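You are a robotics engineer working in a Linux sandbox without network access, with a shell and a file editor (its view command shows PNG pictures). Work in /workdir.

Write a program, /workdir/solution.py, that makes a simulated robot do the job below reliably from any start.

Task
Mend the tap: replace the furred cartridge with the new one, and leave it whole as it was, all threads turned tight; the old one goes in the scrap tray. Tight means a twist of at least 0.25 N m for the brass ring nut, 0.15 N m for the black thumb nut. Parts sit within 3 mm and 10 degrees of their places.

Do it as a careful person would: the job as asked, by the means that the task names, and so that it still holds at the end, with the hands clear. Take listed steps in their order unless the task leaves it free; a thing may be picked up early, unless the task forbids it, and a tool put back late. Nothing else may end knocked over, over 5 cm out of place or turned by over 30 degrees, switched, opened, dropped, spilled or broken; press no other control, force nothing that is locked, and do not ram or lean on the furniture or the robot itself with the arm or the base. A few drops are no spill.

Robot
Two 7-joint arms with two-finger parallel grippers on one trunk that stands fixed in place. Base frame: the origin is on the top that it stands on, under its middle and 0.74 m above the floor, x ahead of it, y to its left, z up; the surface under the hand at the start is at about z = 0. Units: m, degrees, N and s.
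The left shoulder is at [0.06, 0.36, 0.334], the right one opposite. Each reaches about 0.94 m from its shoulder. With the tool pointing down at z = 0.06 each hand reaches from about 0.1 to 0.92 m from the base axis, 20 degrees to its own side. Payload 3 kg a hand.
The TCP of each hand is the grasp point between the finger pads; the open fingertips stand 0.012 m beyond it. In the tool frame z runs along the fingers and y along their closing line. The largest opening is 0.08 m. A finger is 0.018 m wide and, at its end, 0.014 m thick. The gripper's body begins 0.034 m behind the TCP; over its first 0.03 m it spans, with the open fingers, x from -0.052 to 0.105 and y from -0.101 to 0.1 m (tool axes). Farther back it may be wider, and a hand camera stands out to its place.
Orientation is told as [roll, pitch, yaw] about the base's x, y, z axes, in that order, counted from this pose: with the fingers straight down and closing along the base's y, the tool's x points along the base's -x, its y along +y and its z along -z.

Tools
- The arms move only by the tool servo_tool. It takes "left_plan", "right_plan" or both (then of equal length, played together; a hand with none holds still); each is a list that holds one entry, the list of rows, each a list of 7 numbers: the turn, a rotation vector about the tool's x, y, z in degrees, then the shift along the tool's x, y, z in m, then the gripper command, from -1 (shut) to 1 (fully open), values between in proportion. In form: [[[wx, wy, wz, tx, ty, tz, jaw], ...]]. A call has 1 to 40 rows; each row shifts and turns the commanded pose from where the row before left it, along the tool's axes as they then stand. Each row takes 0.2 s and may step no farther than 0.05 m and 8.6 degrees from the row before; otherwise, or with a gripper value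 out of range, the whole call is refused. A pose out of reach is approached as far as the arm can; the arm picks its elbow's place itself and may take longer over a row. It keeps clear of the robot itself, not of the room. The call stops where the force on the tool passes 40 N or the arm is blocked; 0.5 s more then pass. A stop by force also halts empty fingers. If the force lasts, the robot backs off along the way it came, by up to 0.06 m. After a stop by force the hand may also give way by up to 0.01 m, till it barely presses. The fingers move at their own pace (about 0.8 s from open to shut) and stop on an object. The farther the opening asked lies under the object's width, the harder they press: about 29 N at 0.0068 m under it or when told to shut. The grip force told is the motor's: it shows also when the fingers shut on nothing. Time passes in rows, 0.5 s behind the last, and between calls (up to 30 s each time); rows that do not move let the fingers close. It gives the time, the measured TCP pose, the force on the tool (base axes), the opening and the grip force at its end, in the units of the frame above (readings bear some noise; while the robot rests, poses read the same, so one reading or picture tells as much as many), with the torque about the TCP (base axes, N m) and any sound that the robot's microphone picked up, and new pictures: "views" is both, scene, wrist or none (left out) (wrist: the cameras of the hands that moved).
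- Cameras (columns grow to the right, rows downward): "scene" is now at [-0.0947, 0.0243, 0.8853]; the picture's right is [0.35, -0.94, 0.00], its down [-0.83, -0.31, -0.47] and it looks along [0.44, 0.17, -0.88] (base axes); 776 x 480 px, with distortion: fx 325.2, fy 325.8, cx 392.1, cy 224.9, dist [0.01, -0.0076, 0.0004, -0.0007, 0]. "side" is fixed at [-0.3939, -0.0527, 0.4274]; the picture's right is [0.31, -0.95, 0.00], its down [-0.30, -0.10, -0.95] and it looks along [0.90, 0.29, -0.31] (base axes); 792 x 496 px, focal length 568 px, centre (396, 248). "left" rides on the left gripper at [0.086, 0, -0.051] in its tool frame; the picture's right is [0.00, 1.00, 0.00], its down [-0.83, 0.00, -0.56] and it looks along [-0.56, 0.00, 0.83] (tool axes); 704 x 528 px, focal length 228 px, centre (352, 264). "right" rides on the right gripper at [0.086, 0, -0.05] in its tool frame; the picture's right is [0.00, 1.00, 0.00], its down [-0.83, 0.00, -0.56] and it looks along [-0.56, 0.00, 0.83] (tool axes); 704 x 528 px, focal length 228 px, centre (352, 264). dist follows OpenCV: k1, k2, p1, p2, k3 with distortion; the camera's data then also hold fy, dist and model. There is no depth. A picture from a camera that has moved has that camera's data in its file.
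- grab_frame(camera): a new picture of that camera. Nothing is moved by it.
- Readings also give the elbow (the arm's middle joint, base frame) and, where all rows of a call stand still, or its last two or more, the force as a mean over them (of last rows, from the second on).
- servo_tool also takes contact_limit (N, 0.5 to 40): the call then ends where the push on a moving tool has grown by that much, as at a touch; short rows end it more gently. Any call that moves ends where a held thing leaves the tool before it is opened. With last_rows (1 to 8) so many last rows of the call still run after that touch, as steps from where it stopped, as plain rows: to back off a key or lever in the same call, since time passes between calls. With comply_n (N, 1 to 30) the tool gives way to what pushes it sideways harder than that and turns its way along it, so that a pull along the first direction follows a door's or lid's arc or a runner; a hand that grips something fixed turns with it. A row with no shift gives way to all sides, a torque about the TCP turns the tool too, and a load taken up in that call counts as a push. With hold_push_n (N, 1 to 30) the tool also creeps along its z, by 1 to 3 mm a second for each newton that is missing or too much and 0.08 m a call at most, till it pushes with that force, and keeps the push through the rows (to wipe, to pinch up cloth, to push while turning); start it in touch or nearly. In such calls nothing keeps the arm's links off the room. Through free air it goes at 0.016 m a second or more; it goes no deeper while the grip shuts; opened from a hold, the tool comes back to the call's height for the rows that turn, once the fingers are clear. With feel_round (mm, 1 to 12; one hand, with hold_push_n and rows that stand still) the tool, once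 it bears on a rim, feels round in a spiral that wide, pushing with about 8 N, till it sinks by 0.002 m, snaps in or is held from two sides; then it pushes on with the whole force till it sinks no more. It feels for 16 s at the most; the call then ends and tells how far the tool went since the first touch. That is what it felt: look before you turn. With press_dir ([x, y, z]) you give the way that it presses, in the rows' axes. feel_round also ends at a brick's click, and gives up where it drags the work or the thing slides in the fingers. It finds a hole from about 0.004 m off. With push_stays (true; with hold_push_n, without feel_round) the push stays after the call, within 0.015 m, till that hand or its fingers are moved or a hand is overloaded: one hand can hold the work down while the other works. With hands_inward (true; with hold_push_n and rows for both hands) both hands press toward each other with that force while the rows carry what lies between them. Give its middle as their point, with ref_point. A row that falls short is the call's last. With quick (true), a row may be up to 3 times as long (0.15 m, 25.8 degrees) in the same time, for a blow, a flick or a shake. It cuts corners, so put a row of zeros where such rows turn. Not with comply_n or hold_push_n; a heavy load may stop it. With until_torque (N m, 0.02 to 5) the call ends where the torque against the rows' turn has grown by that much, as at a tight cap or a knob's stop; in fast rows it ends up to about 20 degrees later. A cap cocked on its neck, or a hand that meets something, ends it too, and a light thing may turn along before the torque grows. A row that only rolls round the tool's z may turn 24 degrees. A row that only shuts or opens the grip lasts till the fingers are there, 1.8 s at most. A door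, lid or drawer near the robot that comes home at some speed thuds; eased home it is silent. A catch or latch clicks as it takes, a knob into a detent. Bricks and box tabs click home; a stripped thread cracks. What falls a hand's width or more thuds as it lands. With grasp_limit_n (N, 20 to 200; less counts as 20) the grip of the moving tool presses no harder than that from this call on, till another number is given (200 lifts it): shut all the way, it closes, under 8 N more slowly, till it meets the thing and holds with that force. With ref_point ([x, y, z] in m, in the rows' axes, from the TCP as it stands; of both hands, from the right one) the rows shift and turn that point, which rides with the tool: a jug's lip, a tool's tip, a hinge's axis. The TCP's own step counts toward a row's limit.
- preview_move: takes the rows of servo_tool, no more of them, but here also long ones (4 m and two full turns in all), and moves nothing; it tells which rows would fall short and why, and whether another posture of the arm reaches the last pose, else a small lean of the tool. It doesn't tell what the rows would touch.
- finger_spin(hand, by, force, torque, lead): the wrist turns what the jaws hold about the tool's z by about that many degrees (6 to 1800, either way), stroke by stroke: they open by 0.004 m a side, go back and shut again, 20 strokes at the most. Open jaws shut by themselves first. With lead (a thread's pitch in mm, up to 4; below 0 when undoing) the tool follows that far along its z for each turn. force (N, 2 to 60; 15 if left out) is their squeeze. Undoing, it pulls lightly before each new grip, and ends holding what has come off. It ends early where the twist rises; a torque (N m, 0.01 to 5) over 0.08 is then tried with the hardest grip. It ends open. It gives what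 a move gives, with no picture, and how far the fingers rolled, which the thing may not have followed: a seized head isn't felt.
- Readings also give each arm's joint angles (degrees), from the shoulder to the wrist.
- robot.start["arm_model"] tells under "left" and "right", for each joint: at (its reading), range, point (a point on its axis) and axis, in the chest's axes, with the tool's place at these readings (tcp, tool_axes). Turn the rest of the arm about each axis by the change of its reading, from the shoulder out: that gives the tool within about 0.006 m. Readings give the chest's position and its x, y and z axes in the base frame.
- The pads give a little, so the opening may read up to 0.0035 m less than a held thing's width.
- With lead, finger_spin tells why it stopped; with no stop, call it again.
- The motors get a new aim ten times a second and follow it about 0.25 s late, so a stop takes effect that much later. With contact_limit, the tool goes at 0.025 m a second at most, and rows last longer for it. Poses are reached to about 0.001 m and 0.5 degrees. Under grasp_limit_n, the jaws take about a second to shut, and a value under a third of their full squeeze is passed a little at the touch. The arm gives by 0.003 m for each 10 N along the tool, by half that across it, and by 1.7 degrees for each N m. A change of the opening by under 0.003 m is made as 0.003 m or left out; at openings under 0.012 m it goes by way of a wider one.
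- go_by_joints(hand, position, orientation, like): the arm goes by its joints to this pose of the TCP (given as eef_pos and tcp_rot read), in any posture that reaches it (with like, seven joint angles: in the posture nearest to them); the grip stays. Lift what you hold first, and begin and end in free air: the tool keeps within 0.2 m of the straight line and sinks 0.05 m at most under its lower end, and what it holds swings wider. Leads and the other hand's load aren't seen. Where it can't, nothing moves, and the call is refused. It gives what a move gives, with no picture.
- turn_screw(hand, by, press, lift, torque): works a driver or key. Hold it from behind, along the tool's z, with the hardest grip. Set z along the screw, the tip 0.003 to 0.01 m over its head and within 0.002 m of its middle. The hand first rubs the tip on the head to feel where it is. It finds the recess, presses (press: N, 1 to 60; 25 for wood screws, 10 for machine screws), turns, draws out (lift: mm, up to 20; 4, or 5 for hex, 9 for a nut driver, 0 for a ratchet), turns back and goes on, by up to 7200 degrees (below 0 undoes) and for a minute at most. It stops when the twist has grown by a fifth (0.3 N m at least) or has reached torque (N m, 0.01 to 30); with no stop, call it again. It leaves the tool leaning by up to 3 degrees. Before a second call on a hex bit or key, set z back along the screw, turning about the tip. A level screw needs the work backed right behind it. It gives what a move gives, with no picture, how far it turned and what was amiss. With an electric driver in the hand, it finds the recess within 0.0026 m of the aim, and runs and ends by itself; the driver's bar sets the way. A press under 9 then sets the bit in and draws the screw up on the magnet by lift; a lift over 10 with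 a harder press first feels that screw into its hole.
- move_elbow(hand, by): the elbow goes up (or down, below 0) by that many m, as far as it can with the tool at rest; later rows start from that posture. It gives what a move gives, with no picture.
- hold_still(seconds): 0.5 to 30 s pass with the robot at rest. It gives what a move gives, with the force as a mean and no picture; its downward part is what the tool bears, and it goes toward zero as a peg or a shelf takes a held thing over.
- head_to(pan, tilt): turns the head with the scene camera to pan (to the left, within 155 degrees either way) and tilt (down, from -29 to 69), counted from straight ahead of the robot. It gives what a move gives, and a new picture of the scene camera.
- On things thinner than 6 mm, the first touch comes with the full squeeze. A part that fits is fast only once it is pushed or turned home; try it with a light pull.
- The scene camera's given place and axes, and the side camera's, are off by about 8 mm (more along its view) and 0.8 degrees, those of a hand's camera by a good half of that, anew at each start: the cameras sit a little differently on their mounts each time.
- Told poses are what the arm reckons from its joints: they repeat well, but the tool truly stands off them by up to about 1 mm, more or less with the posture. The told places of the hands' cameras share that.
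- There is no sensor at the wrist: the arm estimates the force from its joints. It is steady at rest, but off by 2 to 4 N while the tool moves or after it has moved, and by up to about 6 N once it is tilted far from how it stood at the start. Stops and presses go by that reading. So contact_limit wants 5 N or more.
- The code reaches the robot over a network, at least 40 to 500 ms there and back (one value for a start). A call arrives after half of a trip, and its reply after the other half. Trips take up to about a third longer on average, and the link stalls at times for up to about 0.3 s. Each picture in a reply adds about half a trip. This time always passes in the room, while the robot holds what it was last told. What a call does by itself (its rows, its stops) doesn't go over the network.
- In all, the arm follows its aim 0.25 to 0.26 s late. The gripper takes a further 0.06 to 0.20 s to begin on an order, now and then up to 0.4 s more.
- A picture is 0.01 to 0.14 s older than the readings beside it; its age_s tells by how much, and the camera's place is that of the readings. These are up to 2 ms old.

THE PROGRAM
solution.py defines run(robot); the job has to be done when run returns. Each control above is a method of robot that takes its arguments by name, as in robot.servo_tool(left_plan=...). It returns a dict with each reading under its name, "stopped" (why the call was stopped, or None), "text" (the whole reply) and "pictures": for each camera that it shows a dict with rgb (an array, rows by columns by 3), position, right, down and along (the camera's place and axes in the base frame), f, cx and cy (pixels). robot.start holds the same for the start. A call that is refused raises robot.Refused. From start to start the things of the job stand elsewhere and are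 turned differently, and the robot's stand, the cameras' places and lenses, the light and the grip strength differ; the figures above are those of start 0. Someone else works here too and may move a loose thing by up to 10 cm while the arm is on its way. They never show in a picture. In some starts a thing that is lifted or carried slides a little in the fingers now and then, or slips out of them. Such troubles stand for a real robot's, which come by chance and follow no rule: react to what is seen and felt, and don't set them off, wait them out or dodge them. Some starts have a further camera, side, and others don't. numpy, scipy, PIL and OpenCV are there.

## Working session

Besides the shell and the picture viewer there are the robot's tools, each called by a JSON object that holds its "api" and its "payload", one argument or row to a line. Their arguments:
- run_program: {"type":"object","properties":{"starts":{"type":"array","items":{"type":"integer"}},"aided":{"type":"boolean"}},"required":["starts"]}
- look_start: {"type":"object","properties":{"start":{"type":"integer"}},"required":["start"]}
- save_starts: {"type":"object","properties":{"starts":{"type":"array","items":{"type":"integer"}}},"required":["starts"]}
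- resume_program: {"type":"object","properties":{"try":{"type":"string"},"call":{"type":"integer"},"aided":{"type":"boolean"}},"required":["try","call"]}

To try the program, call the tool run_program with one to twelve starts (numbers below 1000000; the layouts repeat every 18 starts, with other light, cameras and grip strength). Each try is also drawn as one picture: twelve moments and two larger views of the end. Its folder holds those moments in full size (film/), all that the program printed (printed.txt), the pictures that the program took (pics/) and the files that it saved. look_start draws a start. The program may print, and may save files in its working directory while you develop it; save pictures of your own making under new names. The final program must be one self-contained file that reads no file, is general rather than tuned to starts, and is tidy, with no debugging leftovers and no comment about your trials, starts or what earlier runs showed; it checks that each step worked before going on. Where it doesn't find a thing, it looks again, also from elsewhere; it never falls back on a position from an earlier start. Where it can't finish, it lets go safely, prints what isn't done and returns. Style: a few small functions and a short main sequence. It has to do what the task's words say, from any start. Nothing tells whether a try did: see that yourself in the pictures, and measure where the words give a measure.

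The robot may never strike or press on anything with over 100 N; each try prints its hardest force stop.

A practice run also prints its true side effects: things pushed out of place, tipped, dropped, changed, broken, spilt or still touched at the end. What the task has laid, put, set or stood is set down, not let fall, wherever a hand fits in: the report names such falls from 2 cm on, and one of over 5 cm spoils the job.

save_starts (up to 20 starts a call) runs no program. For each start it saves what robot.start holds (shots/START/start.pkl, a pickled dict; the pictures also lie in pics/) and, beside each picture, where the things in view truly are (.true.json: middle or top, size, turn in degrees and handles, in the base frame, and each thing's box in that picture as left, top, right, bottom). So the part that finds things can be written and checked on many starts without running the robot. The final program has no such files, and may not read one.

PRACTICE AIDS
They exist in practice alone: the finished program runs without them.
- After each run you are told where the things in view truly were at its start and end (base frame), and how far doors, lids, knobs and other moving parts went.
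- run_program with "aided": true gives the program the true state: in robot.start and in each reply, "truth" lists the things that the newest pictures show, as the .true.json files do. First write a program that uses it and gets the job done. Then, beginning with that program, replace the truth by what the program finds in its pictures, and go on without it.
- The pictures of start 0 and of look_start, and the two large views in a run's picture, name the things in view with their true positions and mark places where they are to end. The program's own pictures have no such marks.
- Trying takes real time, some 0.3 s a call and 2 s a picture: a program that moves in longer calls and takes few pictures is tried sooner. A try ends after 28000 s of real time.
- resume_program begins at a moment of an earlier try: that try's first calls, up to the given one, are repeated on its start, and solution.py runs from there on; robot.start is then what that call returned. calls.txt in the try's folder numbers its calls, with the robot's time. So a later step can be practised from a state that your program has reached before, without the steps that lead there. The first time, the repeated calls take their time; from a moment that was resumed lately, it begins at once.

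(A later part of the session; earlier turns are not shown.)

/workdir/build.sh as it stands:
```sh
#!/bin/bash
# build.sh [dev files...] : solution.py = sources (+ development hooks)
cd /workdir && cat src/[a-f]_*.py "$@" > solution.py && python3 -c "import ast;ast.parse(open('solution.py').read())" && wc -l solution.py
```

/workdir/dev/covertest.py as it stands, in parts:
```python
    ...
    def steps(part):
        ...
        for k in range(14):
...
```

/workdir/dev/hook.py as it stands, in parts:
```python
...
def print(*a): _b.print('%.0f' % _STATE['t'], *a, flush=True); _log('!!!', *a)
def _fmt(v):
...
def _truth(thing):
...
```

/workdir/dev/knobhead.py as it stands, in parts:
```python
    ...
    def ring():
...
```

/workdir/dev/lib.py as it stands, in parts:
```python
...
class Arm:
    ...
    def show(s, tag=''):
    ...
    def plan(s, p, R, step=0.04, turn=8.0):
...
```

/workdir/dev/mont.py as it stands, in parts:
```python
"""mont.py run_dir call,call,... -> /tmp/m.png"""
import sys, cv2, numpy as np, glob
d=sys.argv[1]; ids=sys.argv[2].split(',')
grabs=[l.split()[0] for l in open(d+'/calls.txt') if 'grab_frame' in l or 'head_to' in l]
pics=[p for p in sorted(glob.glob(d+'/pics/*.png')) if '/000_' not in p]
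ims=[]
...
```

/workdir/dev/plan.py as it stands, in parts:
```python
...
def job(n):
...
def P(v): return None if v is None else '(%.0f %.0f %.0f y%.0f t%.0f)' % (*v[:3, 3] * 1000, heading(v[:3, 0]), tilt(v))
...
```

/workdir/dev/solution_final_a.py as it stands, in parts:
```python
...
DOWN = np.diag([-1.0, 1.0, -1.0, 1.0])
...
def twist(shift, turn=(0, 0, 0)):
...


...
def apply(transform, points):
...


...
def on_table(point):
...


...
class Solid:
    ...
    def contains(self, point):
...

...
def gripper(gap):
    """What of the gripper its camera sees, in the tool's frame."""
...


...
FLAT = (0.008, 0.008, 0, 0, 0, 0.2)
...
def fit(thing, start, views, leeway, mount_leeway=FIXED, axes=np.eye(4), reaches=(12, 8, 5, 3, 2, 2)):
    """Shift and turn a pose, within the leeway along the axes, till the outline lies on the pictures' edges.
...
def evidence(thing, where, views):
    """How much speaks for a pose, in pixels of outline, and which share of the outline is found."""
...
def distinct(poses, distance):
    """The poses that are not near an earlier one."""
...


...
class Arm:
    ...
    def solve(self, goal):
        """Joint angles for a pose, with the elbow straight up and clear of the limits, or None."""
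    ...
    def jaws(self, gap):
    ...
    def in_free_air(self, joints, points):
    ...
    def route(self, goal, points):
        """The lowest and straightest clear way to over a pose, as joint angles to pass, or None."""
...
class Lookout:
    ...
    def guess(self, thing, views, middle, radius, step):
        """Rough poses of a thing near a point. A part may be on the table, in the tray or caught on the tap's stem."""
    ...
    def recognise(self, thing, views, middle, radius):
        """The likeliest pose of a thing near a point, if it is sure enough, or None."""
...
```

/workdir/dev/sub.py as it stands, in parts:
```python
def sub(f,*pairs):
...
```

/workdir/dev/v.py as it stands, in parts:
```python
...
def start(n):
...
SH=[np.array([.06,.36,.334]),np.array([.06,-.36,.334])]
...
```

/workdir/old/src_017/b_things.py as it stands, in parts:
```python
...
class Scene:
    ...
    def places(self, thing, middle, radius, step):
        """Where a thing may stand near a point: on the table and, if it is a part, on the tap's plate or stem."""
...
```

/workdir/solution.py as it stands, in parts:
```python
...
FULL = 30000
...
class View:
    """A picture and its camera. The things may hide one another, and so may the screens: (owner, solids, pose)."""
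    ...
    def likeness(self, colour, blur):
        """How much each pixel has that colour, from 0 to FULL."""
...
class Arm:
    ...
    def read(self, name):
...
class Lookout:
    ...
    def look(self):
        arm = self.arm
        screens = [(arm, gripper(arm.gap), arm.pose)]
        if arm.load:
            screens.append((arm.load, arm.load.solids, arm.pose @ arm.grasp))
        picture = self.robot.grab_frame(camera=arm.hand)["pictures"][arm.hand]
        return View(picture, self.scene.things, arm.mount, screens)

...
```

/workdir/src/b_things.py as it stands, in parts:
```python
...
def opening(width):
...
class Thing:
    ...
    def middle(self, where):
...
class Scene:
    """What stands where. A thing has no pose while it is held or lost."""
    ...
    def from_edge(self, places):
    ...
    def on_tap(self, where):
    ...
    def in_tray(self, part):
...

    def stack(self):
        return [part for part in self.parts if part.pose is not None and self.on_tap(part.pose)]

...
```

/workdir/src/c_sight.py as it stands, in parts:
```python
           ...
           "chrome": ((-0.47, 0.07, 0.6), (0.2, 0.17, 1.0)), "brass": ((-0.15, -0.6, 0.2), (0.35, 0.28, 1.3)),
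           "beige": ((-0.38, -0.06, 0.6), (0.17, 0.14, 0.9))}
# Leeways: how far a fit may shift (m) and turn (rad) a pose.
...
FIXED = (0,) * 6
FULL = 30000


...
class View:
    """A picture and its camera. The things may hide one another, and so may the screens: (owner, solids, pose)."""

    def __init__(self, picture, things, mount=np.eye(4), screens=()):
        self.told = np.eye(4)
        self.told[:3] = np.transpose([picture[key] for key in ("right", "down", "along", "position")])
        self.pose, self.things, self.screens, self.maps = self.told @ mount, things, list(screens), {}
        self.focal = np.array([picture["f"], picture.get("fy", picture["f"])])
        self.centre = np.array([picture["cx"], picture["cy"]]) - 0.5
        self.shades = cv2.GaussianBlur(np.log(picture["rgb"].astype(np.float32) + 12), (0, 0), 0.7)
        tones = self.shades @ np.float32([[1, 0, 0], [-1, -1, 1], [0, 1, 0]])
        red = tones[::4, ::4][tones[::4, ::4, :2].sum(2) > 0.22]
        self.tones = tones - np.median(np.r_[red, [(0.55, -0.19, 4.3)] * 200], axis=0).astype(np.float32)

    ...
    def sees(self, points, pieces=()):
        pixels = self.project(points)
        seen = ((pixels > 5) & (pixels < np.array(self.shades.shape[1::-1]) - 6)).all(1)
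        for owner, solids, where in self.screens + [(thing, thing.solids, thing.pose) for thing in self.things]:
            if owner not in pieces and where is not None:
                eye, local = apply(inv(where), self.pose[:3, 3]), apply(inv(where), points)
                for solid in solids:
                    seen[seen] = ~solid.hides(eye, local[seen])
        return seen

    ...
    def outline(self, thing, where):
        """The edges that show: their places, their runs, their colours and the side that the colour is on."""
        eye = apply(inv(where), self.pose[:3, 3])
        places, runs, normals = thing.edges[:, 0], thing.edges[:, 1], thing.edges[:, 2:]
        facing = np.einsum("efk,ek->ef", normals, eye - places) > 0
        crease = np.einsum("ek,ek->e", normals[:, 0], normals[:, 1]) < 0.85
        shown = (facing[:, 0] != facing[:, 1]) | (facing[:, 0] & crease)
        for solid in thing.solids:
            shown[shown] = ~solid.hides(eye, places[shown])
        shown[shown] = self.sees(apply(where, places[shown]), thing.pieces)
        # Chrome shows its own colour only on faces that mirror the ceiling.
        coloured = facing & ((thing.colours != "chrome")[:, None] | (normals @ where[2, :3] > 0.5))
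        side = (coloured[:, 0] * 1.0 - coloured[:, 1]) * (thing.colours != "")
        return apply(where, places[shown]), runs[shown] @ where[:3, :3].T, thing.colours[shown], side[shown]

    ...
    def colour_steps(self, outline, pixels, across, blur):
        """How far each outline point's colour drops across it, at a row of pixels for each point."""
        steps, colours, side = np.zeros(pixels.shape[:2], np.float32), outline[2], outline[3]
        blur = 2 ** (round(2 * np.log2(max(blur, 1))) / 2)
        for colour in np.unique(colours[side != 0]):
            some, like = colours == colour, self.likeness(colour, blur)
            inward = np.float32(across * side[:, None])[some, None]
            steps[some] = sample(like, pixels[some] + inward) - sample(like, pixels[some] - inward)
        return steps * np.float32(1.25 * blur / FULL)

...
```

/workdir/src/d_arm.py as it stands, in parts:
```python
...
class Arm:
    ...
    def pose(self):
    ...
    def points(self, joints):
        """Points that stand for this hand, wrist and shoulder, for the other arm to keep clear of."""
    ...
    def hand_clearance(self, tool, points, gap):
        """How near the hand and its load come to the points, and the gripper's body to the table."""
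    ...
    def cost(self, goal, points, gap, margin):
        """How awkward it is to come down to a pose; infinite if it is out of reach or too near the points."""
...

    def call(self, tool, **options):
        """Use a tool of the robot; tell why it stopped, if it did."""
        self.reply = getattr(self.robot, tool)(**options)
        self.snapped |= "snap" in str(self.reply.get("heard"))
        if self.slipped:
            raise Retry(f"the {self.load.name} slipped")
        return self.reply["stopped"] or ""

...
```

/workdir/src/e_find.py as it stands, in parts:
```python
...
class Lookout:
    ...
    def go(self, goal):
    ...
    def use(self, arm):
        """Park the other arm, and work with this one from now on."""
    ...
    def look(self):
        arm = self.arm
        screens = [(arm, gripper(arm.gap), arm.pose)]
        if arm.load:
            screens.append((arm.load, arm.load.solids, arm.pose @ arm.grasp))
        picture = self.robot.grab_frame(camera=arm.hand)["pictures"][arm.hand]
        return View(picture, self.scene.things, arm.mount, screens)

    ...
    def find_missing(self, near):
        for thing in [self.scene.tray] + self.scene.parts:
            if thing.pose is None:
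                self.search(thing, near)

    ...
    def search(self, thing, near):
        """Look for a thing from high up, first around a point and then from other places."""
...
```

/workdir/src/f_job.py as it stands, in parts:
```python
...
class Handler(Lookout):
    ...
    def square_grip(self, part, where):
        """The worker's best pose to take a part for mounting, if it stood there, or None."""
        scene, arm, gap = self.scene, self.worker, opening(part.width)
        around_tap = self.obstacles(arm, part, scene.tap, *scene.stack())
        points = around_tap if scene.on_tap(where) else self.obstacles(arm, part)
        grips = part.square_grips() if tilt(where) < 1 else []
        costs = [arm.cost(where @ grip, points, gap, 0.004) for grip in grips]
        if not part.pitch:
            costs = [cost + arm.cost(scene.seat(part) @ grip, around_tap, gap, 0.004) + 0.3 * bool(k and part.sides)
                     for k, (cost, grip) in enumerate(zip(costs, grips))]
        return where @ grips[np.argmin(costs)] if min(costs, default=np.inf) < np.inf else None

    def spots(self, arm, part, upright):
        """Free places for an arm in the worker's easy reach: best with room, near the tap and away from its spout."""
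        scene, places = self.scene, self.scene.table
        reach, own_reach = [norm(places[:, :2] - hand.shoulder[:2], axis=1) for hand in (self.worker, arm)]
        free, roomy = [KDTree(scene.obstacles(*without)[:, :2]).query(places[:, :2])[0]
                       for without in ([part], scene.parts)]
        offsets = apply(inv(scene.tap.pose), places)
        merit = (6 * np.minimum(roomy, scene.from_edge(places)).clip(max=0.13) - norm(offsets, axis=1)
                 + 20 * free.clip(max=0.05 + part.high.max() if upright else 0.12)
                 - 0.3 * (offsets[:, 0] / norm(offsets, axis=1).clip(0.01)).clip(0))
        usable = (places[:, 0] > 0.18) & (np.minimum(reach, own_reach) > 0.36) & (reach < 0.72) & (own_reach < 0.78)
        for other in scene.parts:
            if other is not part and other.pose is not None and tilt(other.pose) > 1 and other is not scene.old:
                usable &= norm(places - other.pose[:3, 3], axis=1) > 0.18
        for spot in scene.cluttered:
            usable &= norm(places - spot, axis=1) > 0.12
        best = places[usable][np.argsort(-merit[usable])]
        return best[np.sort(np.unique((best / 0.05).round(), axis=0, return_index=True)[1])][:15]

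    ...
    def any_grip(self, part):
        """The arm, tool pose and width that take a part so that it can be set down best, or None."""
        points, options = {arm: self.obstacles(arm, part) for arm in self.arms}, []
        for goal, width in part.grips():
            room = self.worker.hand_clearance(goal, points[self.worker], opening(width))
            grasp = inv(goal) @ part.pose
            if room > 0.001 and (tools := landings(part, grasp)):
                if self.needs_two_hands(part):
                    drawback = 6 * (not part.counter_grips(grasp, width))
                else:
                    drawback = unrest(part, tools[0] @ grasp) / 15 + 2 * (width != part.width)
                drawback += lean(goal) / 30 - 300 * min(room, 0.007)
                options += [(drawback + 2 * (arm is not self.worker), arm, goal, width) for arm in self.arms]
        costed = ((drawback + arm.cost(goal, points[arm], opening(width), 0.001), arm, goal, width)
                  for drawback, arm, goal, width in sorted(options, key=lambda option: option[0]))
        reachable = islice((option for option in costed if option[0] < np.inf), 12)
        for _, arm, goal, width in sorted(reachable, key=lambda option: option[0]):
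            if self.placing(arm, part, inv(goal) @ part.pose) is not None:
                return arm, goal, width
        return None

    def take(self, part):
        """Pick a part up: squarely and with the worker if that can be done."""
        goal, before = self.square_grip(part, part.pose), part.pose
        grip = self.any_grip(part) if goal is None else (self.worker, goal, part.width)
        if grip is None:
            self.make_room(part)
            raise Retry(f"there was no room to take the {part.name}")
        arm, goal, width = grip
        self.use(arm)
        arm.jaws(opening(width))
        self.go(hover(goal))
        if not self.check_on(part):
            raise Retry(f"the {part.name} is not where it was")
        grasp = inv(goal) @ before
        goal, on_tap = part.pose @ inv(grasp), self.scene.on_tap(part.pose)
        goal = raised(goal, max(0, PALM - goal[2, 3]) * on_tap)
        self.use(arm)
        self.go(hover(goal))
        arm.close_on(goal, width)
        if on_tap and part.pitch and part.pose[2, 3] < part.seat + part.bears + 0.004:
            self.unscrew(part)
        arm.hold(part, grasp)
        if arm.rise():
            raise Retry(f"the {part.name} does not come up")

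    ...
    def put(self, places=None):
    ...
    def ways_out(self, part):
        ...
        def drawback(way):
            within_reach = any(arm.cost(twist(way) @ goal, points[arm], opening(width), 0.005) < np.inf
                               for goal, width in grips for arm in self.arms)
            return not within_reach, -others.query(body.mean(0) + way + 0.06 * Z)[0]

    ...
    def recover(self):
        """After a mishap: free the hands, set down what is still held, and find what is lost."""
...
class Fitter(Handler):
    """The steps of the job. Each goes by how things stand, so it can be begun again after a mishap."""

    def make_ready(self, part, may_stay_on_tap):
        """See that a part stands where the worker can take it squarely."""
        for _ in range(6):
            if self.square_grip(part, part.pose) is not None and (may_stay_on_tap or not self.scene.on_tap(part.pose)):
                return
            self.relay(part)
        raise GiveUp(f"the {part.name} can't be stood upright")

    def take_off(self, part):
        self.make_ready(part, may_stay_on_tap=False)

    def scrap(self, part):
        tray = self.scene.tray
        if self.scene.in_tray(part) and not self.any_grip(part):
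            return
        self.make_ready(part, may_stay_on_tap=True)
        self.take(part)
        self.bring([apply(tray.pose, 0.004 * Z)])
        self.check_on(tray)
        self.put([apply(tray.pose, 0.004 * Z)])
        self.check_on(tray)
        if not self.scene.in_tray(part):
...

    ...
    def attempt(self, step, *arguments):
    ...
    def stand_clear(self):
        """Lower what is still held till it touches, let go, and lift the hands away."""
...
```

```bash
cd /workdir && cat > /tmp/tones.py <<'E'
exec(open('/workdir/solution.py').read())
import json, glob
d='runs/043_start211'
grabs=[l.split()[0] for l in open(d+'/calls.txt') if 'grab_frame' in l]
pics=[p for p in sorted(glob.glob(d+'/pics/*.png')) if '/000_' not in p]
def load(i):
    p=pics[grabs.index(str(i))]; j=json.load(open(p[:-3]+'json')); j['rgb']=cv2.imread(p)[:,:,::-1]; return j
rows=[]
for i in (139,145,157,159,340,357):
    v=View(load(i),[]); y=v.likeness('yellow',4); m=y>0.4*FULL; m[400:]=0
    n,lab,st,c=cv2.connectedComponentsWithStats(m.astype(np.uint8)); k=1+st[1:,4].argmax(); cx,cy=c[k].astype(int); h=int(max(st[k,2:4])*.6)
    def cut(a): 
        a=cv2.copyMakeBorder(a,200,200,200,200,0)[cy+200-h:cy+200+h,cx+200-h:cx+200+h]; a=cv2.resize(a,(200,200)); return a if a.ndim==3 else cv2.applyColorMap(a,cv2.COLORMAP_JET)
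    g=lambda a,lo,hi:np.uint8(((a-lo)/(hi-lo)).clip(0,1)*255)
    rows.append(np.vstack([cut(load(i)['rgb'][:,:,::-1].copy()),cut(g(v.tones[...,0],-.6,.2)),cut(g(v.tones[...,1],-1.4,.2)),cut(g(v.likeness('brass',1),0,FULL)),cut(g(v.likeness('yellow',1),0,FULL))]))
cv2.imwrite('/tmp/m.png',np.hstack(rows))
E
python3 /tmp/tones.py; cat dev/bench.py | head -60; cat dev/plan.py | head -40
```

```text
"""Every close look of the aided runs, recognised again. bench.py [name-part] [jobs]"""
import os; os.environ['OMP_NUM_THREADS']=os.environ['OPENBLAS_NUM_THREADS']='1'
exec(open('/workdir/dev/plan.py').read()); cv2.setNumThreads(1)
import re
def events(pattern='0[12]*'):
    out=[]
    for f in sorted(glob.glob(f'/workdir/runs/{pattern}/log.txt')):
        run=f.split('/')[-2]; cur=None
        for l in open(f):
            if m:=re.match(r' *(\d+) +inspect ([a-z ]+?)(@\(.*\))? \[(.*)\]',l): cur=dict(run=run,t=int(m[1]),name=m[2],at=np.array(eval(m[4]))/1000,vs=[])
            elif cur and (m:=re.search(r'look v(\d+)',l)): cur['vs'].append(int(m[1]))
            elif cur and '= recognise' in l:
                cur['said']=re.sub(r' TRUE.*| cpu.*','',l.split(cur['name'])[1]).strip()
                if cur['vs'] and os.path.exists(f'/workdir/runs/{run}/v{cur["vs"][0]:03d}.json'): out.append(cur)
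                cur=None
    return out
def setup(e):
    n=int(e['run'].split('start')[1])%18; J,S,_=state(e['run'],e['vs'][0],n); S,vs=replay(e['run'],*e['vs']); S.table,S.sides=J.scene.table,J.scene.sides; J.scene=S
    thing=[t for t in S.things if t.name==e['name']][0]; thing.pose=None
    T=[t for v in vs for t in v.d['truth'] if {'cartridge':'new cartridge','mixer scrap':'scrap tray'}.get(t['name'],t['name'])==e['name']]
    return J,S,vs,thing,(T[0] if T else None)
def judge(thing,w,T,at):
    if T is None: return 'ok-none' if w is None else 'FALSE?'
    c=np.array(T.get('centre') or T['top']); far=norm((c-at)[:2])>0.02+thing.size/2
    if w is None: return 'ok-far' if far else 'MISS'
    d=norm((thing.middle(w)-c)[:2]); dy=(heading(w[:3,0])-T['yaw']+180)%360-180
    if d>0.003: return 'OFF%.0f'%(d*1000)
    if abs(tilt(w)-T.get('tilt',0))>12: return 'TILT'
    if getattr(thing,'sides',0) and T['tilt']<5 and abs(dy)>7: return 'YAW%.0f'%dy
    return 'ok'
if __name__=='__main__':
    from multiprocessing import Pool
    from collections import Counter
    _lk=likeliest; SHARE=[0]
    def likeliest(*a,**k): r=_lk(*a,**k); SHARE[0]=r[1]; return r
    def one(e):
        J,S,vs,thing,T=setup(e)
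        if not any(v.d['truth'] for v in vs): return None
        c=time.process_time(); w=J.recognise(thing,vs,e['at'],0.02+thing.size/2)
        return e,judge(thing,w,T,e['at']),P(w),SHARE[0],T and (T.get('centre'),T.get('yaw'),T.get('tilt')),time.process_time()-c
    E=[e for e in events(os.environ.get('RUNS','0[12]*')) if sys.argv[1] in e['name'] and json.load(open(f'/workdir/runs/{e["run"]}/v{e["vs"][0]:03d}.json'))['truth']]
    with Pool(2) as p: R_=[r for r in p.map(one,E,1) if r]
    for e,v,w,s,T,c in R_:
        if not v.startswith('ok') or os.environ.get('ALL'): print(e['run'],e['t'],e['vs'],e['name'][:5],v,w,'%.2f'%s,T)
    for n in sorted({r[0]['name'] for r in R_}):
        rs=[r for r in R_ if r[0]['name']==n]; print(n,dict(Counter(re.sub(r'[-\d]+$','',r[1]) for r in rs)),'ok shares',np.percentile([r[3] for r in rs if r[1]=='ok'] or [0],[0,10,50]).round(2),'none',np.max([r[3] for r in rs if r[1].startswith('ok-')] or [0]).round(2),'cpu %.1f'%np.mean([r[5] for r in rs]))
import sys; sys.path.insert(0,'/workdir')
exec(open('/workdir/dev/v.py').read())
for f in ('d_arm','e_find','f_job'): exec(compile(open(f'/workdir/src/{f}.py').read(),f,'exec'))
class R:
    class Refused(Exception): pass
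def job(n):
    s,T=start(n); r=R(); r.start=s; J=Fitter(r); S=J.scene
    k=T['black thumb nut']; S.place_tap(pose((*k['centre'][:2],0),k['yaw']),S.parts[:5])
    S.tray.pose=true_pose(T['scrap tray']); S.leaflet.pose=pose((*T['leaflet']['centre'][:2],0),T['leaflet']['yaw']); S.new.pose=true_pose(T['new cartridge'])
    J.arm=J.worker=J.arms[k['centre'][1]<0]
    t=grid(S.tap.pose[:3,3],.8,.02); l=apply(inv(S.tap.pose),t)
    S.map_table(t,(abs(l[:,0])<.7)&(l[:,1]>-.36)&(l[:,1]<.49)&(KDTree(S.obstacles()[:,:2]).query(t[:,:2])[0]>.015))
    return J,S,T
def P(v): return None if v is None else '(%.0f %.0f %.0f y%.0f t%.0f)' % (*v[:3, 3] * 1000, heading(v[:3, 0]), tilt(v))
def state(run,v,layout,ql=None,qr=None):
    """The job as it stood at a picture, with the arms at these joints."""
    J,_,T=job(layout); S0=J.scene; S,vs=replay(run,v); S.table,S.sides=S0.table,S0.sides; J.scene=S
    if S.wall.pose is None: S.wall.pose=S0.wall.pose
    for a,q in zip(J.arms,(ql,qr)): put_arm(a,a.solve(a.parking) if q is None else np.array(q,float))
    return J,S,vs
def put_arm(a,q,gap=None):
    t=a.forward(q)[0]; a.reply=dict(a.reply); h=a.hand
    a.reply[h+'_joint angles']=q; a.reply[h+'_eef_pos']=t[:3,3]; a.reply[h+'_tcp_rot']=Rotation.from_matrix((t@DOWN)[:3,:3]).as_euler('xyz',degrees=True)
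    if gap is not None: a.reply[h+'_finger_gap']=gap
```

View /tmp/m.png

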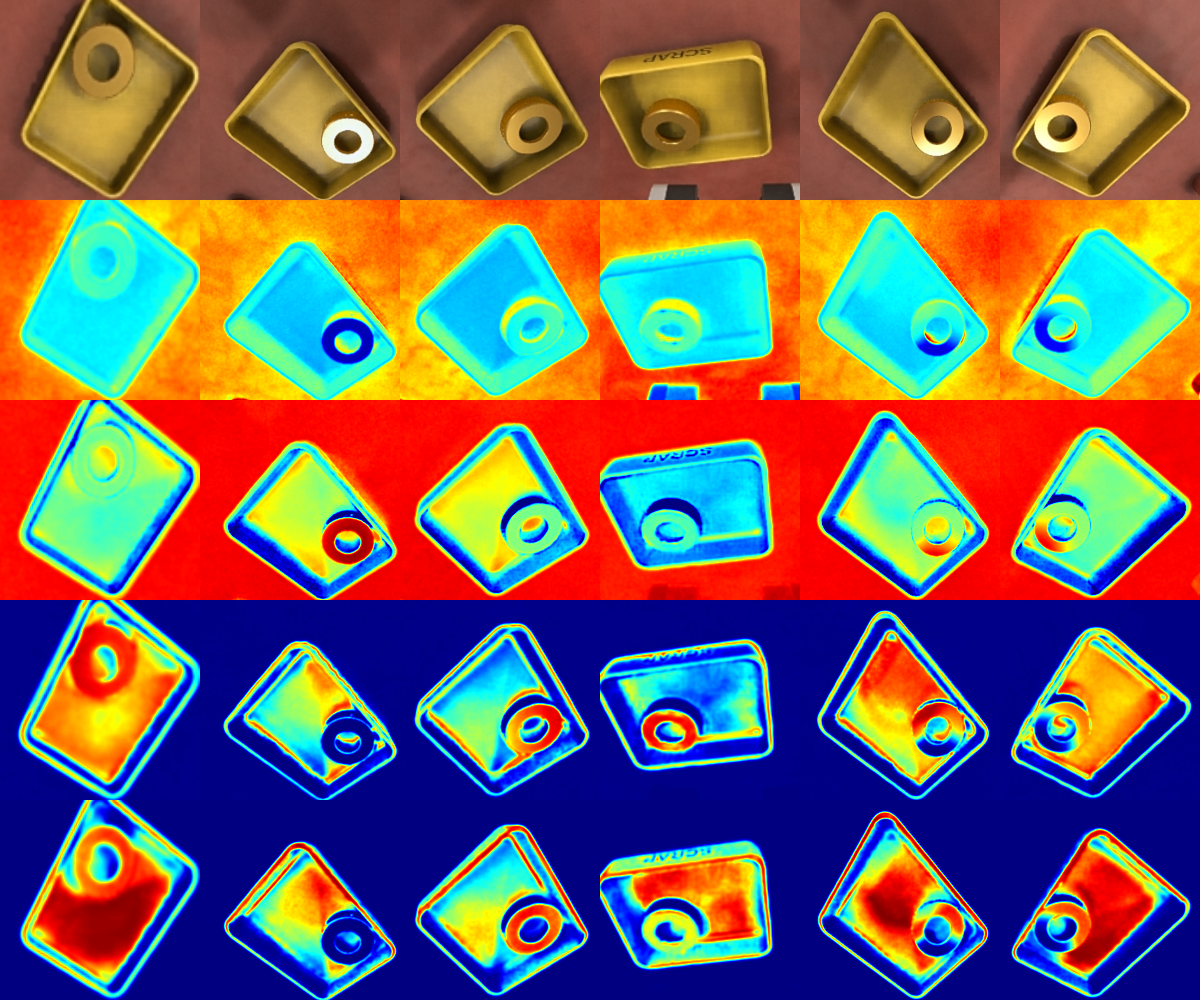

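```bash
cd /workdir && cat dev/spots.py; cat dev/v.py; tail -22 dev/drop.py
```

```text
import os; os.environ['OMP_NUM_THREADS']=os.environ['OPENBLAS_NUM_THREADS']='1'
exec(open('/workdir/dev/plan.py').read())
ims=[]
for n in range(18):
    J,S,T=job(n); a=J.worker; t0=time.time()
    for arm in J.arms: arm.choose_parking((0.62, 0.56, 0.5), S.obstacles())
    for p in S.parts[:4]:
        g=J.square_grip(p,p.pose); grasp=inv(g)@p.pose; a.load,a.grasp,p.pose=p,grasp,None
        put_arm(a,a.solve(raised(g,.06)),p.width)
        goal=J.placing(a,p,grasp); a.load=None; p.pose=S.tidied(p,goal@grasp)
    print(n,'%.1f'%(time.time()-t0),end='; ',flush=True)
    im=np.full((300,300,3),255,np.uint8); f=lambda q:(int(150-q[1]*190),int(230-q[0]*190))
    for q in S.table: cv2.circle(im,f(q),1,(220,220,255),-1)
    for t in S.things:
        if t is not S.wall:
            for q in apply(t.pose,t.points)[::3]: cv2.circle(im,f(q),0,(255,0,0) if t is S.new else (0,140,0) if t in S.parts else (0,180,220) if t is S.tray else (90,90,90),-1)
    cv2.putText(im,str(n),(5,20),0,.6,0); ims.append(im)
sheet(ims,6,'/tmp/b.png')
"""Offline helpers on top of the production modules."""
import sys,glob,json,pickle,time,os
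for f in ('a_geometry','b_things','c_sight'): exec(compile(open(f'/workdir/src/{f}.py').read(),f,'exec'))
NAMES={'cartridge':'new cartridge'}
CENTRE={'new cartridge':(0,-.0015,0),'furred cartridge':(0,-.0015,0),'mixer lever':(.0305,0,0)}
def true_pose(t):
    n=NAMES.get(t['name'],t['name']); return pose((*t['centre'][:2],max(0,t['foot_top_z'][0])),t['yaw'])@twist(-np.array(CENTRE.get(n,(0,0,0))))
def load(f):
    f=f[:-4] if f.endswith('.png') else f
    d=json.load(open(f+'.json')); d['rgb']=cv2.imread(f+'.png')[:,:,::-1].copy(); d['file']=f; return d
def start(n):
    s=pickle.load(open(f'/workdir/shots/{n}/start.pkl','rb')); T={}
    for c in s['pictures']:
        for t in json.load(open(f'/workdir/shots/{n}/pics/000_{c}.true.json'))['things']: T[NAMES.get(t['name'],t['name'])]=t
    T['scrap tray']=dict(T['mixer scrap'],name='scrap tray',centre=T['mixer scrap']['top'],foot_top_z=[0,.03]); return s,T
def err(a,b):
    d=inv(b)@a; return (np.r_[a[:3,3]-b[:3,3]]*1000).round(1).tolist(), np.degrees(turn_of(d)).round(1).tolist()
def draw(view,items,sc=3,box=None,pad=12):
    im=cv2.resize((np.exp(view.shades)-12).clip(0,255).astype(np.uint8)[:,:,::-1],None,fx=sc,fy=sc,interpolation=cv2.INTER_CUBIC); allp=[]
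    for k,(thing,T) in enumerate(items):
        uv=view.project(view.outline(thing,T)[0]); allp.append(uv)
        for u in uv: cv2.circle(im,tuple(np.round(((u+0.5)*sc-0.5)*16).astype(int)),13,[(0,255,0),(255,255,0),(0,255,255)][k%3],-1,cv2.LINE_AA,4)
    if box is None:
        uv=np.concatenate(allp); box=[*np.maximum(uv.min(0)-pad,0),*(uv.max(0)+pad)] if len(uv) else (0,0,50,50)
    x0,y0,x1,y1=[int(v*sc) for v in box]
    return im[y0:y1,x0:x1]
def sheet(ims,cols,out='/tmp/a.png'):
    h=max(i.shape[0] for i in ims);w=max(i.shape[1] for i in ims)
    ims=[cv2.copyMakeBorder(i,0,h-i.shape[0],0,w-i.shape[1],0) for i in ims]
    while len(ims)%cols: ims.append(ims[0]*0)
    cv2.imwrite(out,np.vstack([np.hstack(ims[i:i+cols]) for i in range(0,len(ims),cols)]))
SH=[np.array([.06,.36,.334]),np.array([.06,-.36,.334])]
def hand_view(d,mount,S=None,load=None):
    return View(d,S.things if S else [],mount,[(None,gripper(d['gap']),np.array(d['tool']))])
def show(m): return (m[:3,3]*1000).round(1).tolist(), np.degrees(turn_of(m)).round(2).tolist()
def replay(run,*ns):
    """Scene and views as the program had them."""
    S=Scene(SH); vs=[]
    for n in ns:
        d=load(f'/workdir/runs/{run}/v{n:03d}')
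        if not vs:
            for t,p in zip([t for t in S.things if len(d['scene'])==len(S.things) or t is not S.wall],d['scene']): t.pose=None if p is None else np.array(p)
        v=hand_view(d,np.array(d['mount']),S); v.d=d; vs.append(v)
        if d['load']: p=[p for p in S.parts if p.name==d['load']][0]; v.screens.append((p,p.solids,np.array(d['tool'])@np.array(d['grasp'])))
    return S,vs
def P(v): return None if v is None else '(%.1f %.1f %.1f y%.0f t%.0f)' % (*v[:3, 3] * 1000, heading(v[:3, 0]), tilt(v))
    k=int(os.environ.get('K') or rng.choice(6,p=[.2,.25,.2,.2,.05,.1])); a=J.arm=J.worker=J.arms[F.J.worker.hand=='right']
    for t,w in zip(S.things,W.things): t.pose=w.pose
    for arm in J.arms: arm.choose_parking((0.62,0.56,0.5),S.obstacles()); F.q[arm.hand]=arm.solve(arm.parking); arm.calibrated=True
    for p in S.parts[:min(k,4)]:
        g=J.square_grip(p,p.pose); grasp=inv(g)@p.pose; p.pose=None; p.pose=S.tidied(p,J.placing(a,p,grasp)@grasp)
    if k==5: S.old.pose=raised(S.tray.pose,.004)
    for t,w in zip(S.things,W.things): w.pose=t.pose
    if k>=3: F.screwed=set()
    F.q[a.hand]=a.solve(pose(S.tap.pose[:3,3]+.24*Z,heading(S.tap.pose[:3,3]-a.shoulder))@DOWN)
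    for arm in J.arms: arm.reply=F.reply()
    p,w=S.parts[k],W.parts[k]; w.pose=None
    while True:
        at=S.tap.pose[:3,3]+np.r_[rng.normal(0,sigma,2),0]; at=apply(S.tap.pose,np.array([rng.uniform(0,.22),rng.normal(0,.07),0])) if k==4 else at; way=rng.choice([0,90,180],p=[.3,.7,0] if k>3 else [.5,.2,.3])
        rests=[r for r in p.rests if abs(tilt(r)-way)<20]; t=twist(at)@pose(yaw=rng.uniform(0,360))@rests[rng.integers(len(rests))]; t=raised(t,W.floor(p.middle(t)))
        if F.free(w,t): break
    w.pose=t; p.pose=J.true(p); SAID.clear(); c=time.process_time()
    try: os.environ.get('D') and diagnose(J,p); J.attempt(J.scrap if k==4 else J.fit_on,p); v='OK' if (W.in_tray(w) if k==4 else apart(w.pose,W.seat(w))<.003) else 'WRONG'
    except GiveUp as e: v=str(e)[:22]
    except Exception: v='CRASH '+' | '.join(traceback.format_exc().split('\n')[-3:])
    odd=[x[:70] for x in F.notes if x.split()[1] in ('TOUCH','FALL','SHORT','PULLED')]; C[v[:12]+'*'*bool(odd)]+=1
    if v!='OK' or odd: _b.print(n,a.hand[0],p.name,P(inv(S.tap.pose)@t),'->',P(inv(S.tap.pose)@w.pose),v,'cpu %.0f'%(time.process_time()-c),odd[:1],[x[14:40] for x in SAID[-1:]],flush=True)
_b.print(dict(C))
```

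```bash
cd /workdir && cp -r src /workdir/dev/src_043 && python3 dev/spots.py >/dev/null && cp /tmp/b.png /tmp/b0.png && cat > /tmp/e.py <<'E'
exec(open('/workdir/dev/sub.py').read())
sub('src/f_job.py',
('''        costs = [arm.cost(where @ grip, points, gap, 0.004) for grip in grips]''',
 '''        costs = [arm.grip_cost(where @ grip, points, part.width, 0.004) for grip in grips]'''),
('''        """Free places for an arm in the worker's easy reach: best with room, near the tap and away from its spout."""''',
 '''        """Free places in the worker's easy reach: best with room, near the tap, and not behind its spout or the tray."""'''),
('''        offsets = apply(inv(scene.tap.pose), places)
        merit = (6 * np.minimum(roomy, scene.from_edge(places)).clip(max=0.13) - norm(offsets, axis=1)
''','''        offsets = apply(inv(scene.tap.pose), places)
        past_tray = norm(np.linspace(scene.tap.pose[:3, 3], places) - scene.tray.pose[:3, 3], axis=2).min(0)
        merit = (6 * np.min([roomy, past_tray, scene.from_edge(places)], axis=0).clip(max=0.13) - norm(offsets, axis=1)
'''),
('''arm.cost(goal, points[arm], opening(width), 0.001), arm, goal, width)''','''arm.grip_cost(goal, points[arm], width, 0.001), arm, goal, width)'''),
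('''arm.cost(twist(way) @ goal, points[arm], opening(width), 0.005) < np.inf''','''arm.grip_cost(twist(way) @ goal, points[arm], width, 0.005) < np.inf'''),
('''    def make_ready(self, part, may_stay_on_tap):
        """See that a part stands where the worker can take it squarely."""
        for _ in range(6):
            if self.square_grip(part, part.pose) is not None and (may_stay_on_tap or not self.scene.on_tap(part.pose)):
                return
''','''    def make_ready(self, part, aside=False):
        """See that a part stands where the worker can take it squarely; aside, not on the tap or in the tray."""
        for _ in range(6):
            in_the_way = aside and (self.scene.on_tap(part.pose) or self.scene.in_tray(part))
            if not in_the_way and self.square_grip(part, part.pose) is not None:
                return
'''),
('''self.make_ready(part, may_stay_on_tap=False)''','''self.make_ready(part, aside=True)'''),
('''        self.make_ready(part, may_stay_on_tap=True)
        self.take(part)
        self.bring''','''        self.make_ready(part)
        self.take(part)
        self.bring'''),
('''self.make_ready(part, may_stay_on_tap=True)''','''self.make_ready(part)'''))
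sub('src/d_arm.py',
('''    def call(self, tool, **options):''','''    def grip_cost(self, goal, points, width, margin):
        """The same for taking something of that width, where the jaws must not shut on the points either."""
        is_free = self.hand_clearance(goal, points, width) > 0.001
        return self.cost(goal, points, opening(width), margin) if is_free else np.inf

    def call(self, tool, **options):'''))
sub('src/c_sight.py',
('''           "beige": ((-0.38, -0.06, 0.6), (0.17, 0.14, 0.9))}''','''           "beige": ((-0.38, -0.06, 0.6), (0.17, 0.14, 0.9)), "bright": ((0, 0, 1.5), (9, 9, 1.3))}'''),
('''    """A picture and its camera. The things may hide one another, and so may the screens: (owner, solids, pose)."""

    def __init__(self, picture, things, mount''','''    """A picture and its camera. Things may be hidden by one another, and by the screens: (owner, solids, pose)."""

    def __init__(self, picture, scene, mount'''),
('''self.pose, self.things, self.screens, self.maps = self.told @ mount, things, list''','''self.pose, self.scene, self.screens, self.maps = self.told @ mount, scene, list'''),
('''for thing in self.things]:''','''for thing in self.scene.things]:'''),
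('''        side = (coloured[:, 0] * 1.0 - coloured[:, 1]) * (thing.colours != "")
        return apply(where, places[shown]), runs[shown] @ where[:3, :3].T, thing.colours[shown], side[shown]''',
'''        colours, side = thing.colours, (coloured[:, 0] * 1.0 - coloured[:, 1]) * (thing.colours != "")
        if self.scene.blends_in(thing, where):
            colours, side = np.full(len(side), "bright"), np.ones(len(side))
        return apply(where, places[shown]), runs[shown] @ where[:3, :3].T, colours[shown], side[shown]'''),
('''        return steps * np.float32(1.25 * blur / FULL)''','''        steps *= 1.25 * blur / FULL
        steps[colours == "bright"] = (CONTRAST * abs(steps[colours == "bright"])).clip(max=CAP)
        return steps'''),
('''FULL = 30000''','''FULL = 30000
CONTRAST, CAP = 4, 0.5'''))
sub('src/b_things.py',
('''    def stack(self):''','''    def blends_in(self, thing, where):
        """In the yellow tray, the brass ring nut shows only by being brighter or darker."""
        return thing is self.ring and self.tray.solids[0].contains(thing.middle(inv(self.tray.pose) @ where) * (1, 1, 0.5))

    def stack(self):'''))
s=open('/workdir/src/e_find.py').read().replace('self.scene.things','self.scene'); open('/workdir/src/e_find.py','w').write(s)
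sub('dev/v.py',('View(d,S.things if S else [],mount','View(d,S or Scene(SH),mount'))
E
python3 /tmp/e.py && grep -n "View(" src/*.py dev/hook.py dev/plan.py && python3 dev/spots.py >/dev/null && python3 -c "
import cv2,numpy as np
a,b=cv2.imread('/tmp/b0.png'),cv2.imread('/tmp/b.png')
t=lambda im,n:im[n//6*300:n//6*300+300,n%6*300:n%6*300+300][20:270]
ch=[n for n in range(18) if (t(a,n)!=t(b,n)).any()]; print(ch)
ch=ch[:6]
cv2.imwrite('/tmp/m.png',np.vstack([np.hstack([t(im,n) for n in ch]) for im in (a,b)]))"
```

```text
src/e_find.py:46:        return View(picture, self.scene, arm.mount, screens)
src/e_find.py:91:        yield [View(self.robot.start["pictures"]["scene"], self.scene)]
src/e_find.py:92:        yield [View(self.robot.start["pictures"][arm.hand], self.scene) for arm in self.arms]
src/e_find.py:94:            yield [View(self.robot.head_to(pan=pan, tilt=60)["pictures"]["scene"], self.scene)]
[3, 6, 8, 10, 13, 15]
```

View /tmp/m.png

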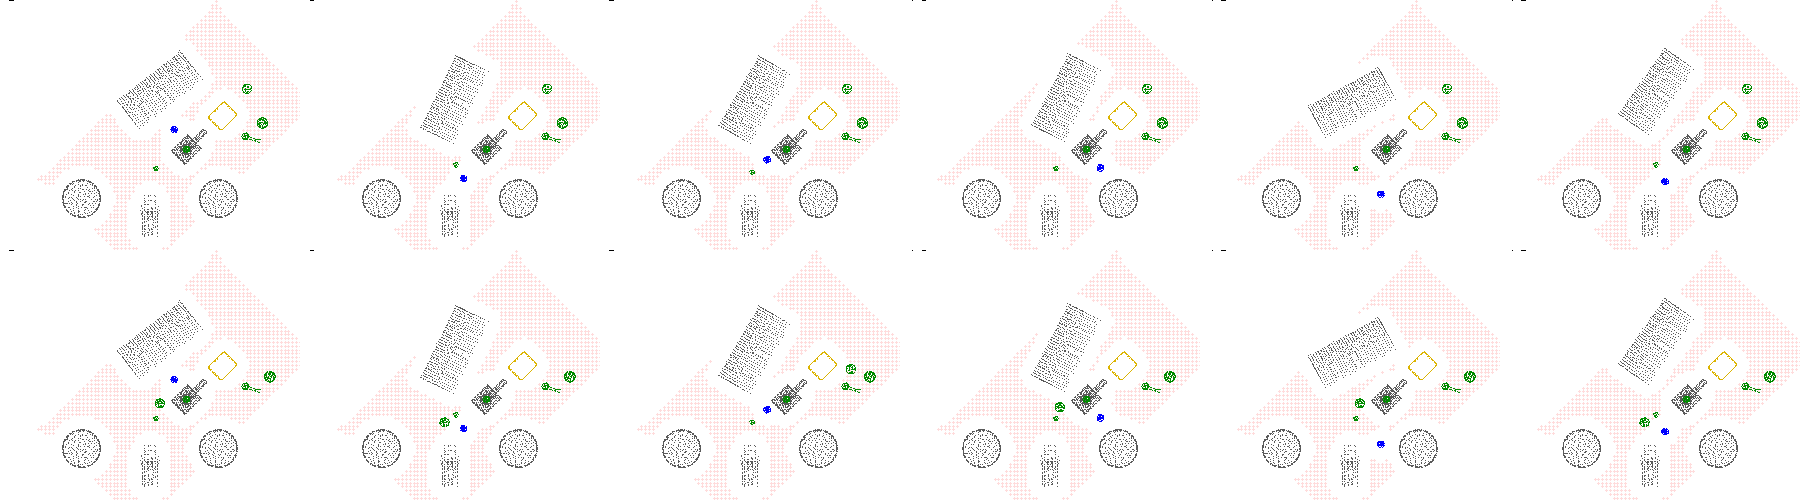

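```bash
cd /workdir && cat > dev/tray211.py <<'E'
import os; os.environ['OMP_NUM_THREADS']=os.environ['OPENBLAS_NUM_THREADS']='1'
exec(open('/workdir/dev/plan.py').read())
d='/workdir/runs/043_start211'
grabs=[int(l.split()[0]) for l in open(d+'/calls.txt') if 'grab_frame' in l]
pics=[p for p in sorted(glob.glob(d+'/pics/*.png')) if '/000_' not in p]
J,S,T=job(211%18)
for p in S.parts[:4]: p.pose=None
C=np.eye(4); C[:3]=np.transpose([(0,1,0),(-.829,0,-.559),(-.559,0,.829),(.086,0,-.05)])
def view(i,mount=np.eye(4)):
    v=View(load(pics[grabs.index(i)]),S,mount); v.screens=[(None,gripper(.03 if i<350 else .08),v.told@inv(C))]; return v
vs=[view(i) for i in grabs if 139<=i<=161]
S.tray.pose=fit(S.tray,S.tray.pose,vs,FLAT,(0.003, 0.003, 0.005) + (0.005,) * 3); M=inv(vs[0].told)@vs[0].pose; print(show(M),P(S.tray.pose))
_lk=likeliest; SH_=[0,0]
def likeliest(*a,**k): r=_lk(*a,**k); SH_[:]=r; return r
g=[i for i in grabs if 139<=i<=381]; sets=[g[k:k+3] for k in range(0,len(g),3)]
sets=[s for s in sets if all('right' in pics[grabs.index(i)] for i in s)]
near=[s for s in sets if norm(np.mean([(view(i).told@inv(C))[:2,3] for i in s],0)-S.tray.pose[:2,3])<.08]
for CONTRAST,CAP in eval(sys.argv[1]):
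  for s in near[::2]:
    vs=[view(i,M) for i in s]; at=on_table((vs[0].told@inv(C))[:3,3]); c=time.process_time()
    w=J.recognise(S.ring,vs,at,.02+S.ring.size/2); print(CONTRAST,CAP,s[0],(at*1000).round()[:2],'z%.2f'%vs[0].pose[2,3],P(SH_[0]),'%.2f'%SH_[1],w is not None,'cpu %.1f'%(time.process_time()-c))
  vs=[view(i,M) for i in sets[0]]; thing=S.ring; station=on_table((vs[0].told@inv(C))[:3,3])
  starts = distinct(J.guess(thing, vs, station, 0.4, thing.size / 12), thing.size / 8)
  leads = [fit(thing, start, vs, FLAT, reaches=(5, 3, 2, 2)) for start in starts[:20]]
  print([(P(l),np.round(evidence(thing,l,vs),2).tolist()) for l in distinct(sorted(leads, key=lambda lead: -evidence(thing, lead, vs)[0]), thing.size / 2)[:3]])
E
python3 dev/tray211.py "[(4,.5),(6,.4)]"
```

```text
([-0.4, -3.7, 4.4], [-0.15, 0.52, 0.25]) (491 -385 0 y-42 t0)
4 0.5 139 [ 452. -361.] z0.39 (444 -390 28 y-134 t78) 0.50 True cpu 6.0
4 0.5 157 [ 430. -398.] z0.19 (472 -417 28 y-130 t82) 0.37 False cpu 5.4
4 0.5 177 [ 429. -395.] z0.19 (472 -417 28 y-132 t81) 0.35 False cpu 6.2
4 0.5 195 [ 551. -408.] z0.19 (521 -387 4 y0 t0) 0.62 True cpu 6.3
4 0.5 219 [ 537. -384.] z0.19 (521 -387 4 y-2 t0) 0.61 True cpu 7.7
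4 0.5 244 [ 527. -385.] z0.19 (521 -387 4 y-1 t0) 0.60 True cpu 7.8
4 0.5 268 [ 539. -385.] z0.19 (521 -387 4 y3 t0) 0.61 True cpu 7.6
4 0.5 280 [ 489. -349.] z0.19 (521 -387 4 y-1 t0) 0.58 True cpu 7.5
4 0.5 299 [ 431. -398.] z0.19 (474 -419 28 y-134 t81) 0.35 False cpu 5.9
4 0.5 334 [ 520. -388.] z0.17 (521 -387 4 y1 t0) 0.61 True cpu 7.2
4 0.5 353 [ 491. -348.] z0.18 (496 -356 4 y0 t0) 0.62 True cpu 7.9
4 0.5 365 [ 510. -329.] z0.19 (496 -356 4 y1 t0) 0.61 True cpu 7.7
[('(521 -388 4 y0 t0)', [453.07, 0.65]), ('(491 -427 28 y-109 t90)', [167.92, 0.44]), ('(447 -389 28 y-138 t90)', [158.04, 0.44])]
6 0.4 139 [ 452. -361.] z0.39 (445 -388 28 y-140 t86) 0.44 True cpu 6.5
6 0.4 157 [ 430. -398.] z0.19 (453 -400 28 y-129 t83) 0.31 False cpu 5.5
6 0.4 177 [ 429. -395.] z0.19 (452 -401 28 y-133 t88) 0.31 False cpu 6.3
6 0.4 195 [ 551. -408.] z0.19 (521 -387 4 y0 t0) 0.59 True cpu 6.3
6 0.4 219 [ 537. -384.] z0.19 (521 -387 4 y-3 t0) 0.59 True cpu 7.9
6 0.4 244 [ 527. -385.] z0.19 (521 -387 4 y-3 t0) 0.58 True cpu 8.1
6 0.4 268 [ 539. -385.] z0.19 (521 -387 4 y-3 t0) 0.59 True cpu 7.7
6 0.4 280 [ 489. -349.] z0.19 (521 -387 4 y-2 t0) 0.55 True cpu 7.5
6 0.4 299 [ 431. -398.] z0.19 (453 -402 28 y-145 t88) 0.30 False cpu 5.8
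6 0.4 334 [ 520. -388.] z0.17 (521 -387 4 y1 t0) 0.58 True cpu 7.4
6 0.4 353 [ 491. -348.] z0.18 (496 -356 4 y0 t0) 0.60 True cpu 7.8
6 0.4 365 [ 510. -329.] z0.19 (496 -356 4 y2 t0) 0.58 True cpu 6.9
[('(521 -388 4 y0 t0)', [418.85, 0.63]), ('(446 -387 28 y-139 t90)', [136.85, 0.42]), ('(520 -421 28 y-53 t90)', [114.13, 0.38])]
```

```bash
cd /workdir && cat > /tmp/e.py <<'E'
exec(open('/workdir/dev/sub.py').read())
sub('src/c_sight.py',('''FULL = 30000
CONTRAST, CAP = 4, 0.5''','FULL = 30000'),('CONTRAST * abs','6 * abs'),('max=CAP','max=0.4'),
('''        """How far each outline point's colour drops across it, at a row of pixels for each point."""''',
 '''        """How far each outline point's colour drops, or its brightness changes, across it at a row of pixels."""'''))
sub('src/b_things.py',('''        return thing is self.ring and self.tray.solids[0].contains(thing.middle(inv(self.tray.pose) @ where) * (1, 1, 0.5))''',
'''        return thing is self.ring and (abs(thing.middle(inv(self.tray.pose) @ where)) < (0.06, 0.05, 0.04)).all()'''))
sub('src/e_find.py',('''            if thing.pose is None:
                self.search(thing, near)''','''            if thing.pose is None and thing is not self.arm.load:
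                self.search(thing, near)'''))
sub('src/f_job.py',('''                self.use(arm)
                self.put()
''','''                self.use(arm)
                self.find_missing(near)
                self.put()
'''),
('''"""Free places in the worker's easy reach: best with room, near the tap, and not behind its spout or the tray."""''',
 '''"""Free places in easy reach: best with room, near the tap, and not beyond its spout or the tray."""'''))
E
python3 /tmp/e.py && cat > dev/traytest.py <<'E'


# ---- practice: let parts fall into the tray, then let the program put them right
def run(robot):
    f = Fitter(robot); s = f.scene; rng = np.random.default_rng(int(robot.start['pictures']['scene']['rgb'].sum()))
    def drop(p):
        f.make_ready(p, True); f.take(p); arm = f.arm; points = f.in_the_way()
        for _ in range(3000):
            room = np.array([0.056, 0.046]) - min(p.high[1], 0.03)
            at = apply(s.tray.pose, np.r_[room * rng.choice((-1, 1), 2) * rng.uniform(0.5, 1.1, 2), rng.uniform(0.1, 0.17)])
            goal = pose(at, rng.uniform(0, 360), rng.choice((0, 0, 10, 25, 50)) * rng.choice((-1, 1))) @ DOWN
            goal = twist(on_table(at - p.middle(goal @ arm.grasp))) @ goal
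            if (q := arm.solve(goal)) is not None and arm.in_free_air(q, points) and arm.route(goal, points): break
        else: print('NO DROP POSE'); f.put(); return
        f.go(goal); arm.load = None; arm.jaws(0.08)
    def mend(p):
        if p.pose is None: f.recover(); print('  FOUND', _fmt(inv(s.tray.pose) @ p.pose), _fmt(p.pose), _truth(p))
        f.take_off(p)
    plan = _PLANS[rng.integers(len(_PLANS))]
    try:
        f.attempt(f.survey)
        for name in plan.split():
            p = getattr(s, name.lower())
            f.attempt(f.scrap if p is s.old else f.take_off, p)
            if name.isupper():
                f.attempt(drop, p); print('DROPPED', p.name)
                f.attempt(mend, p); print('  RIGHTED')
            if _STATE['t'] > 1200: break
    except GiveUp as why: print('GAVE UP', why)
    f.stand_clear()
_PLANS = ['knob lever cover RING RING COVER RING RING COVER RING'] * 2 + ['KNOB LEVER COVER KNOB LEVER COVER NEW KNOB LEVER']
E
./build.sh dev/hook.py dev/traytest.py; awk 'length>120' src/*.py
```

```text
1622 solution.py
```

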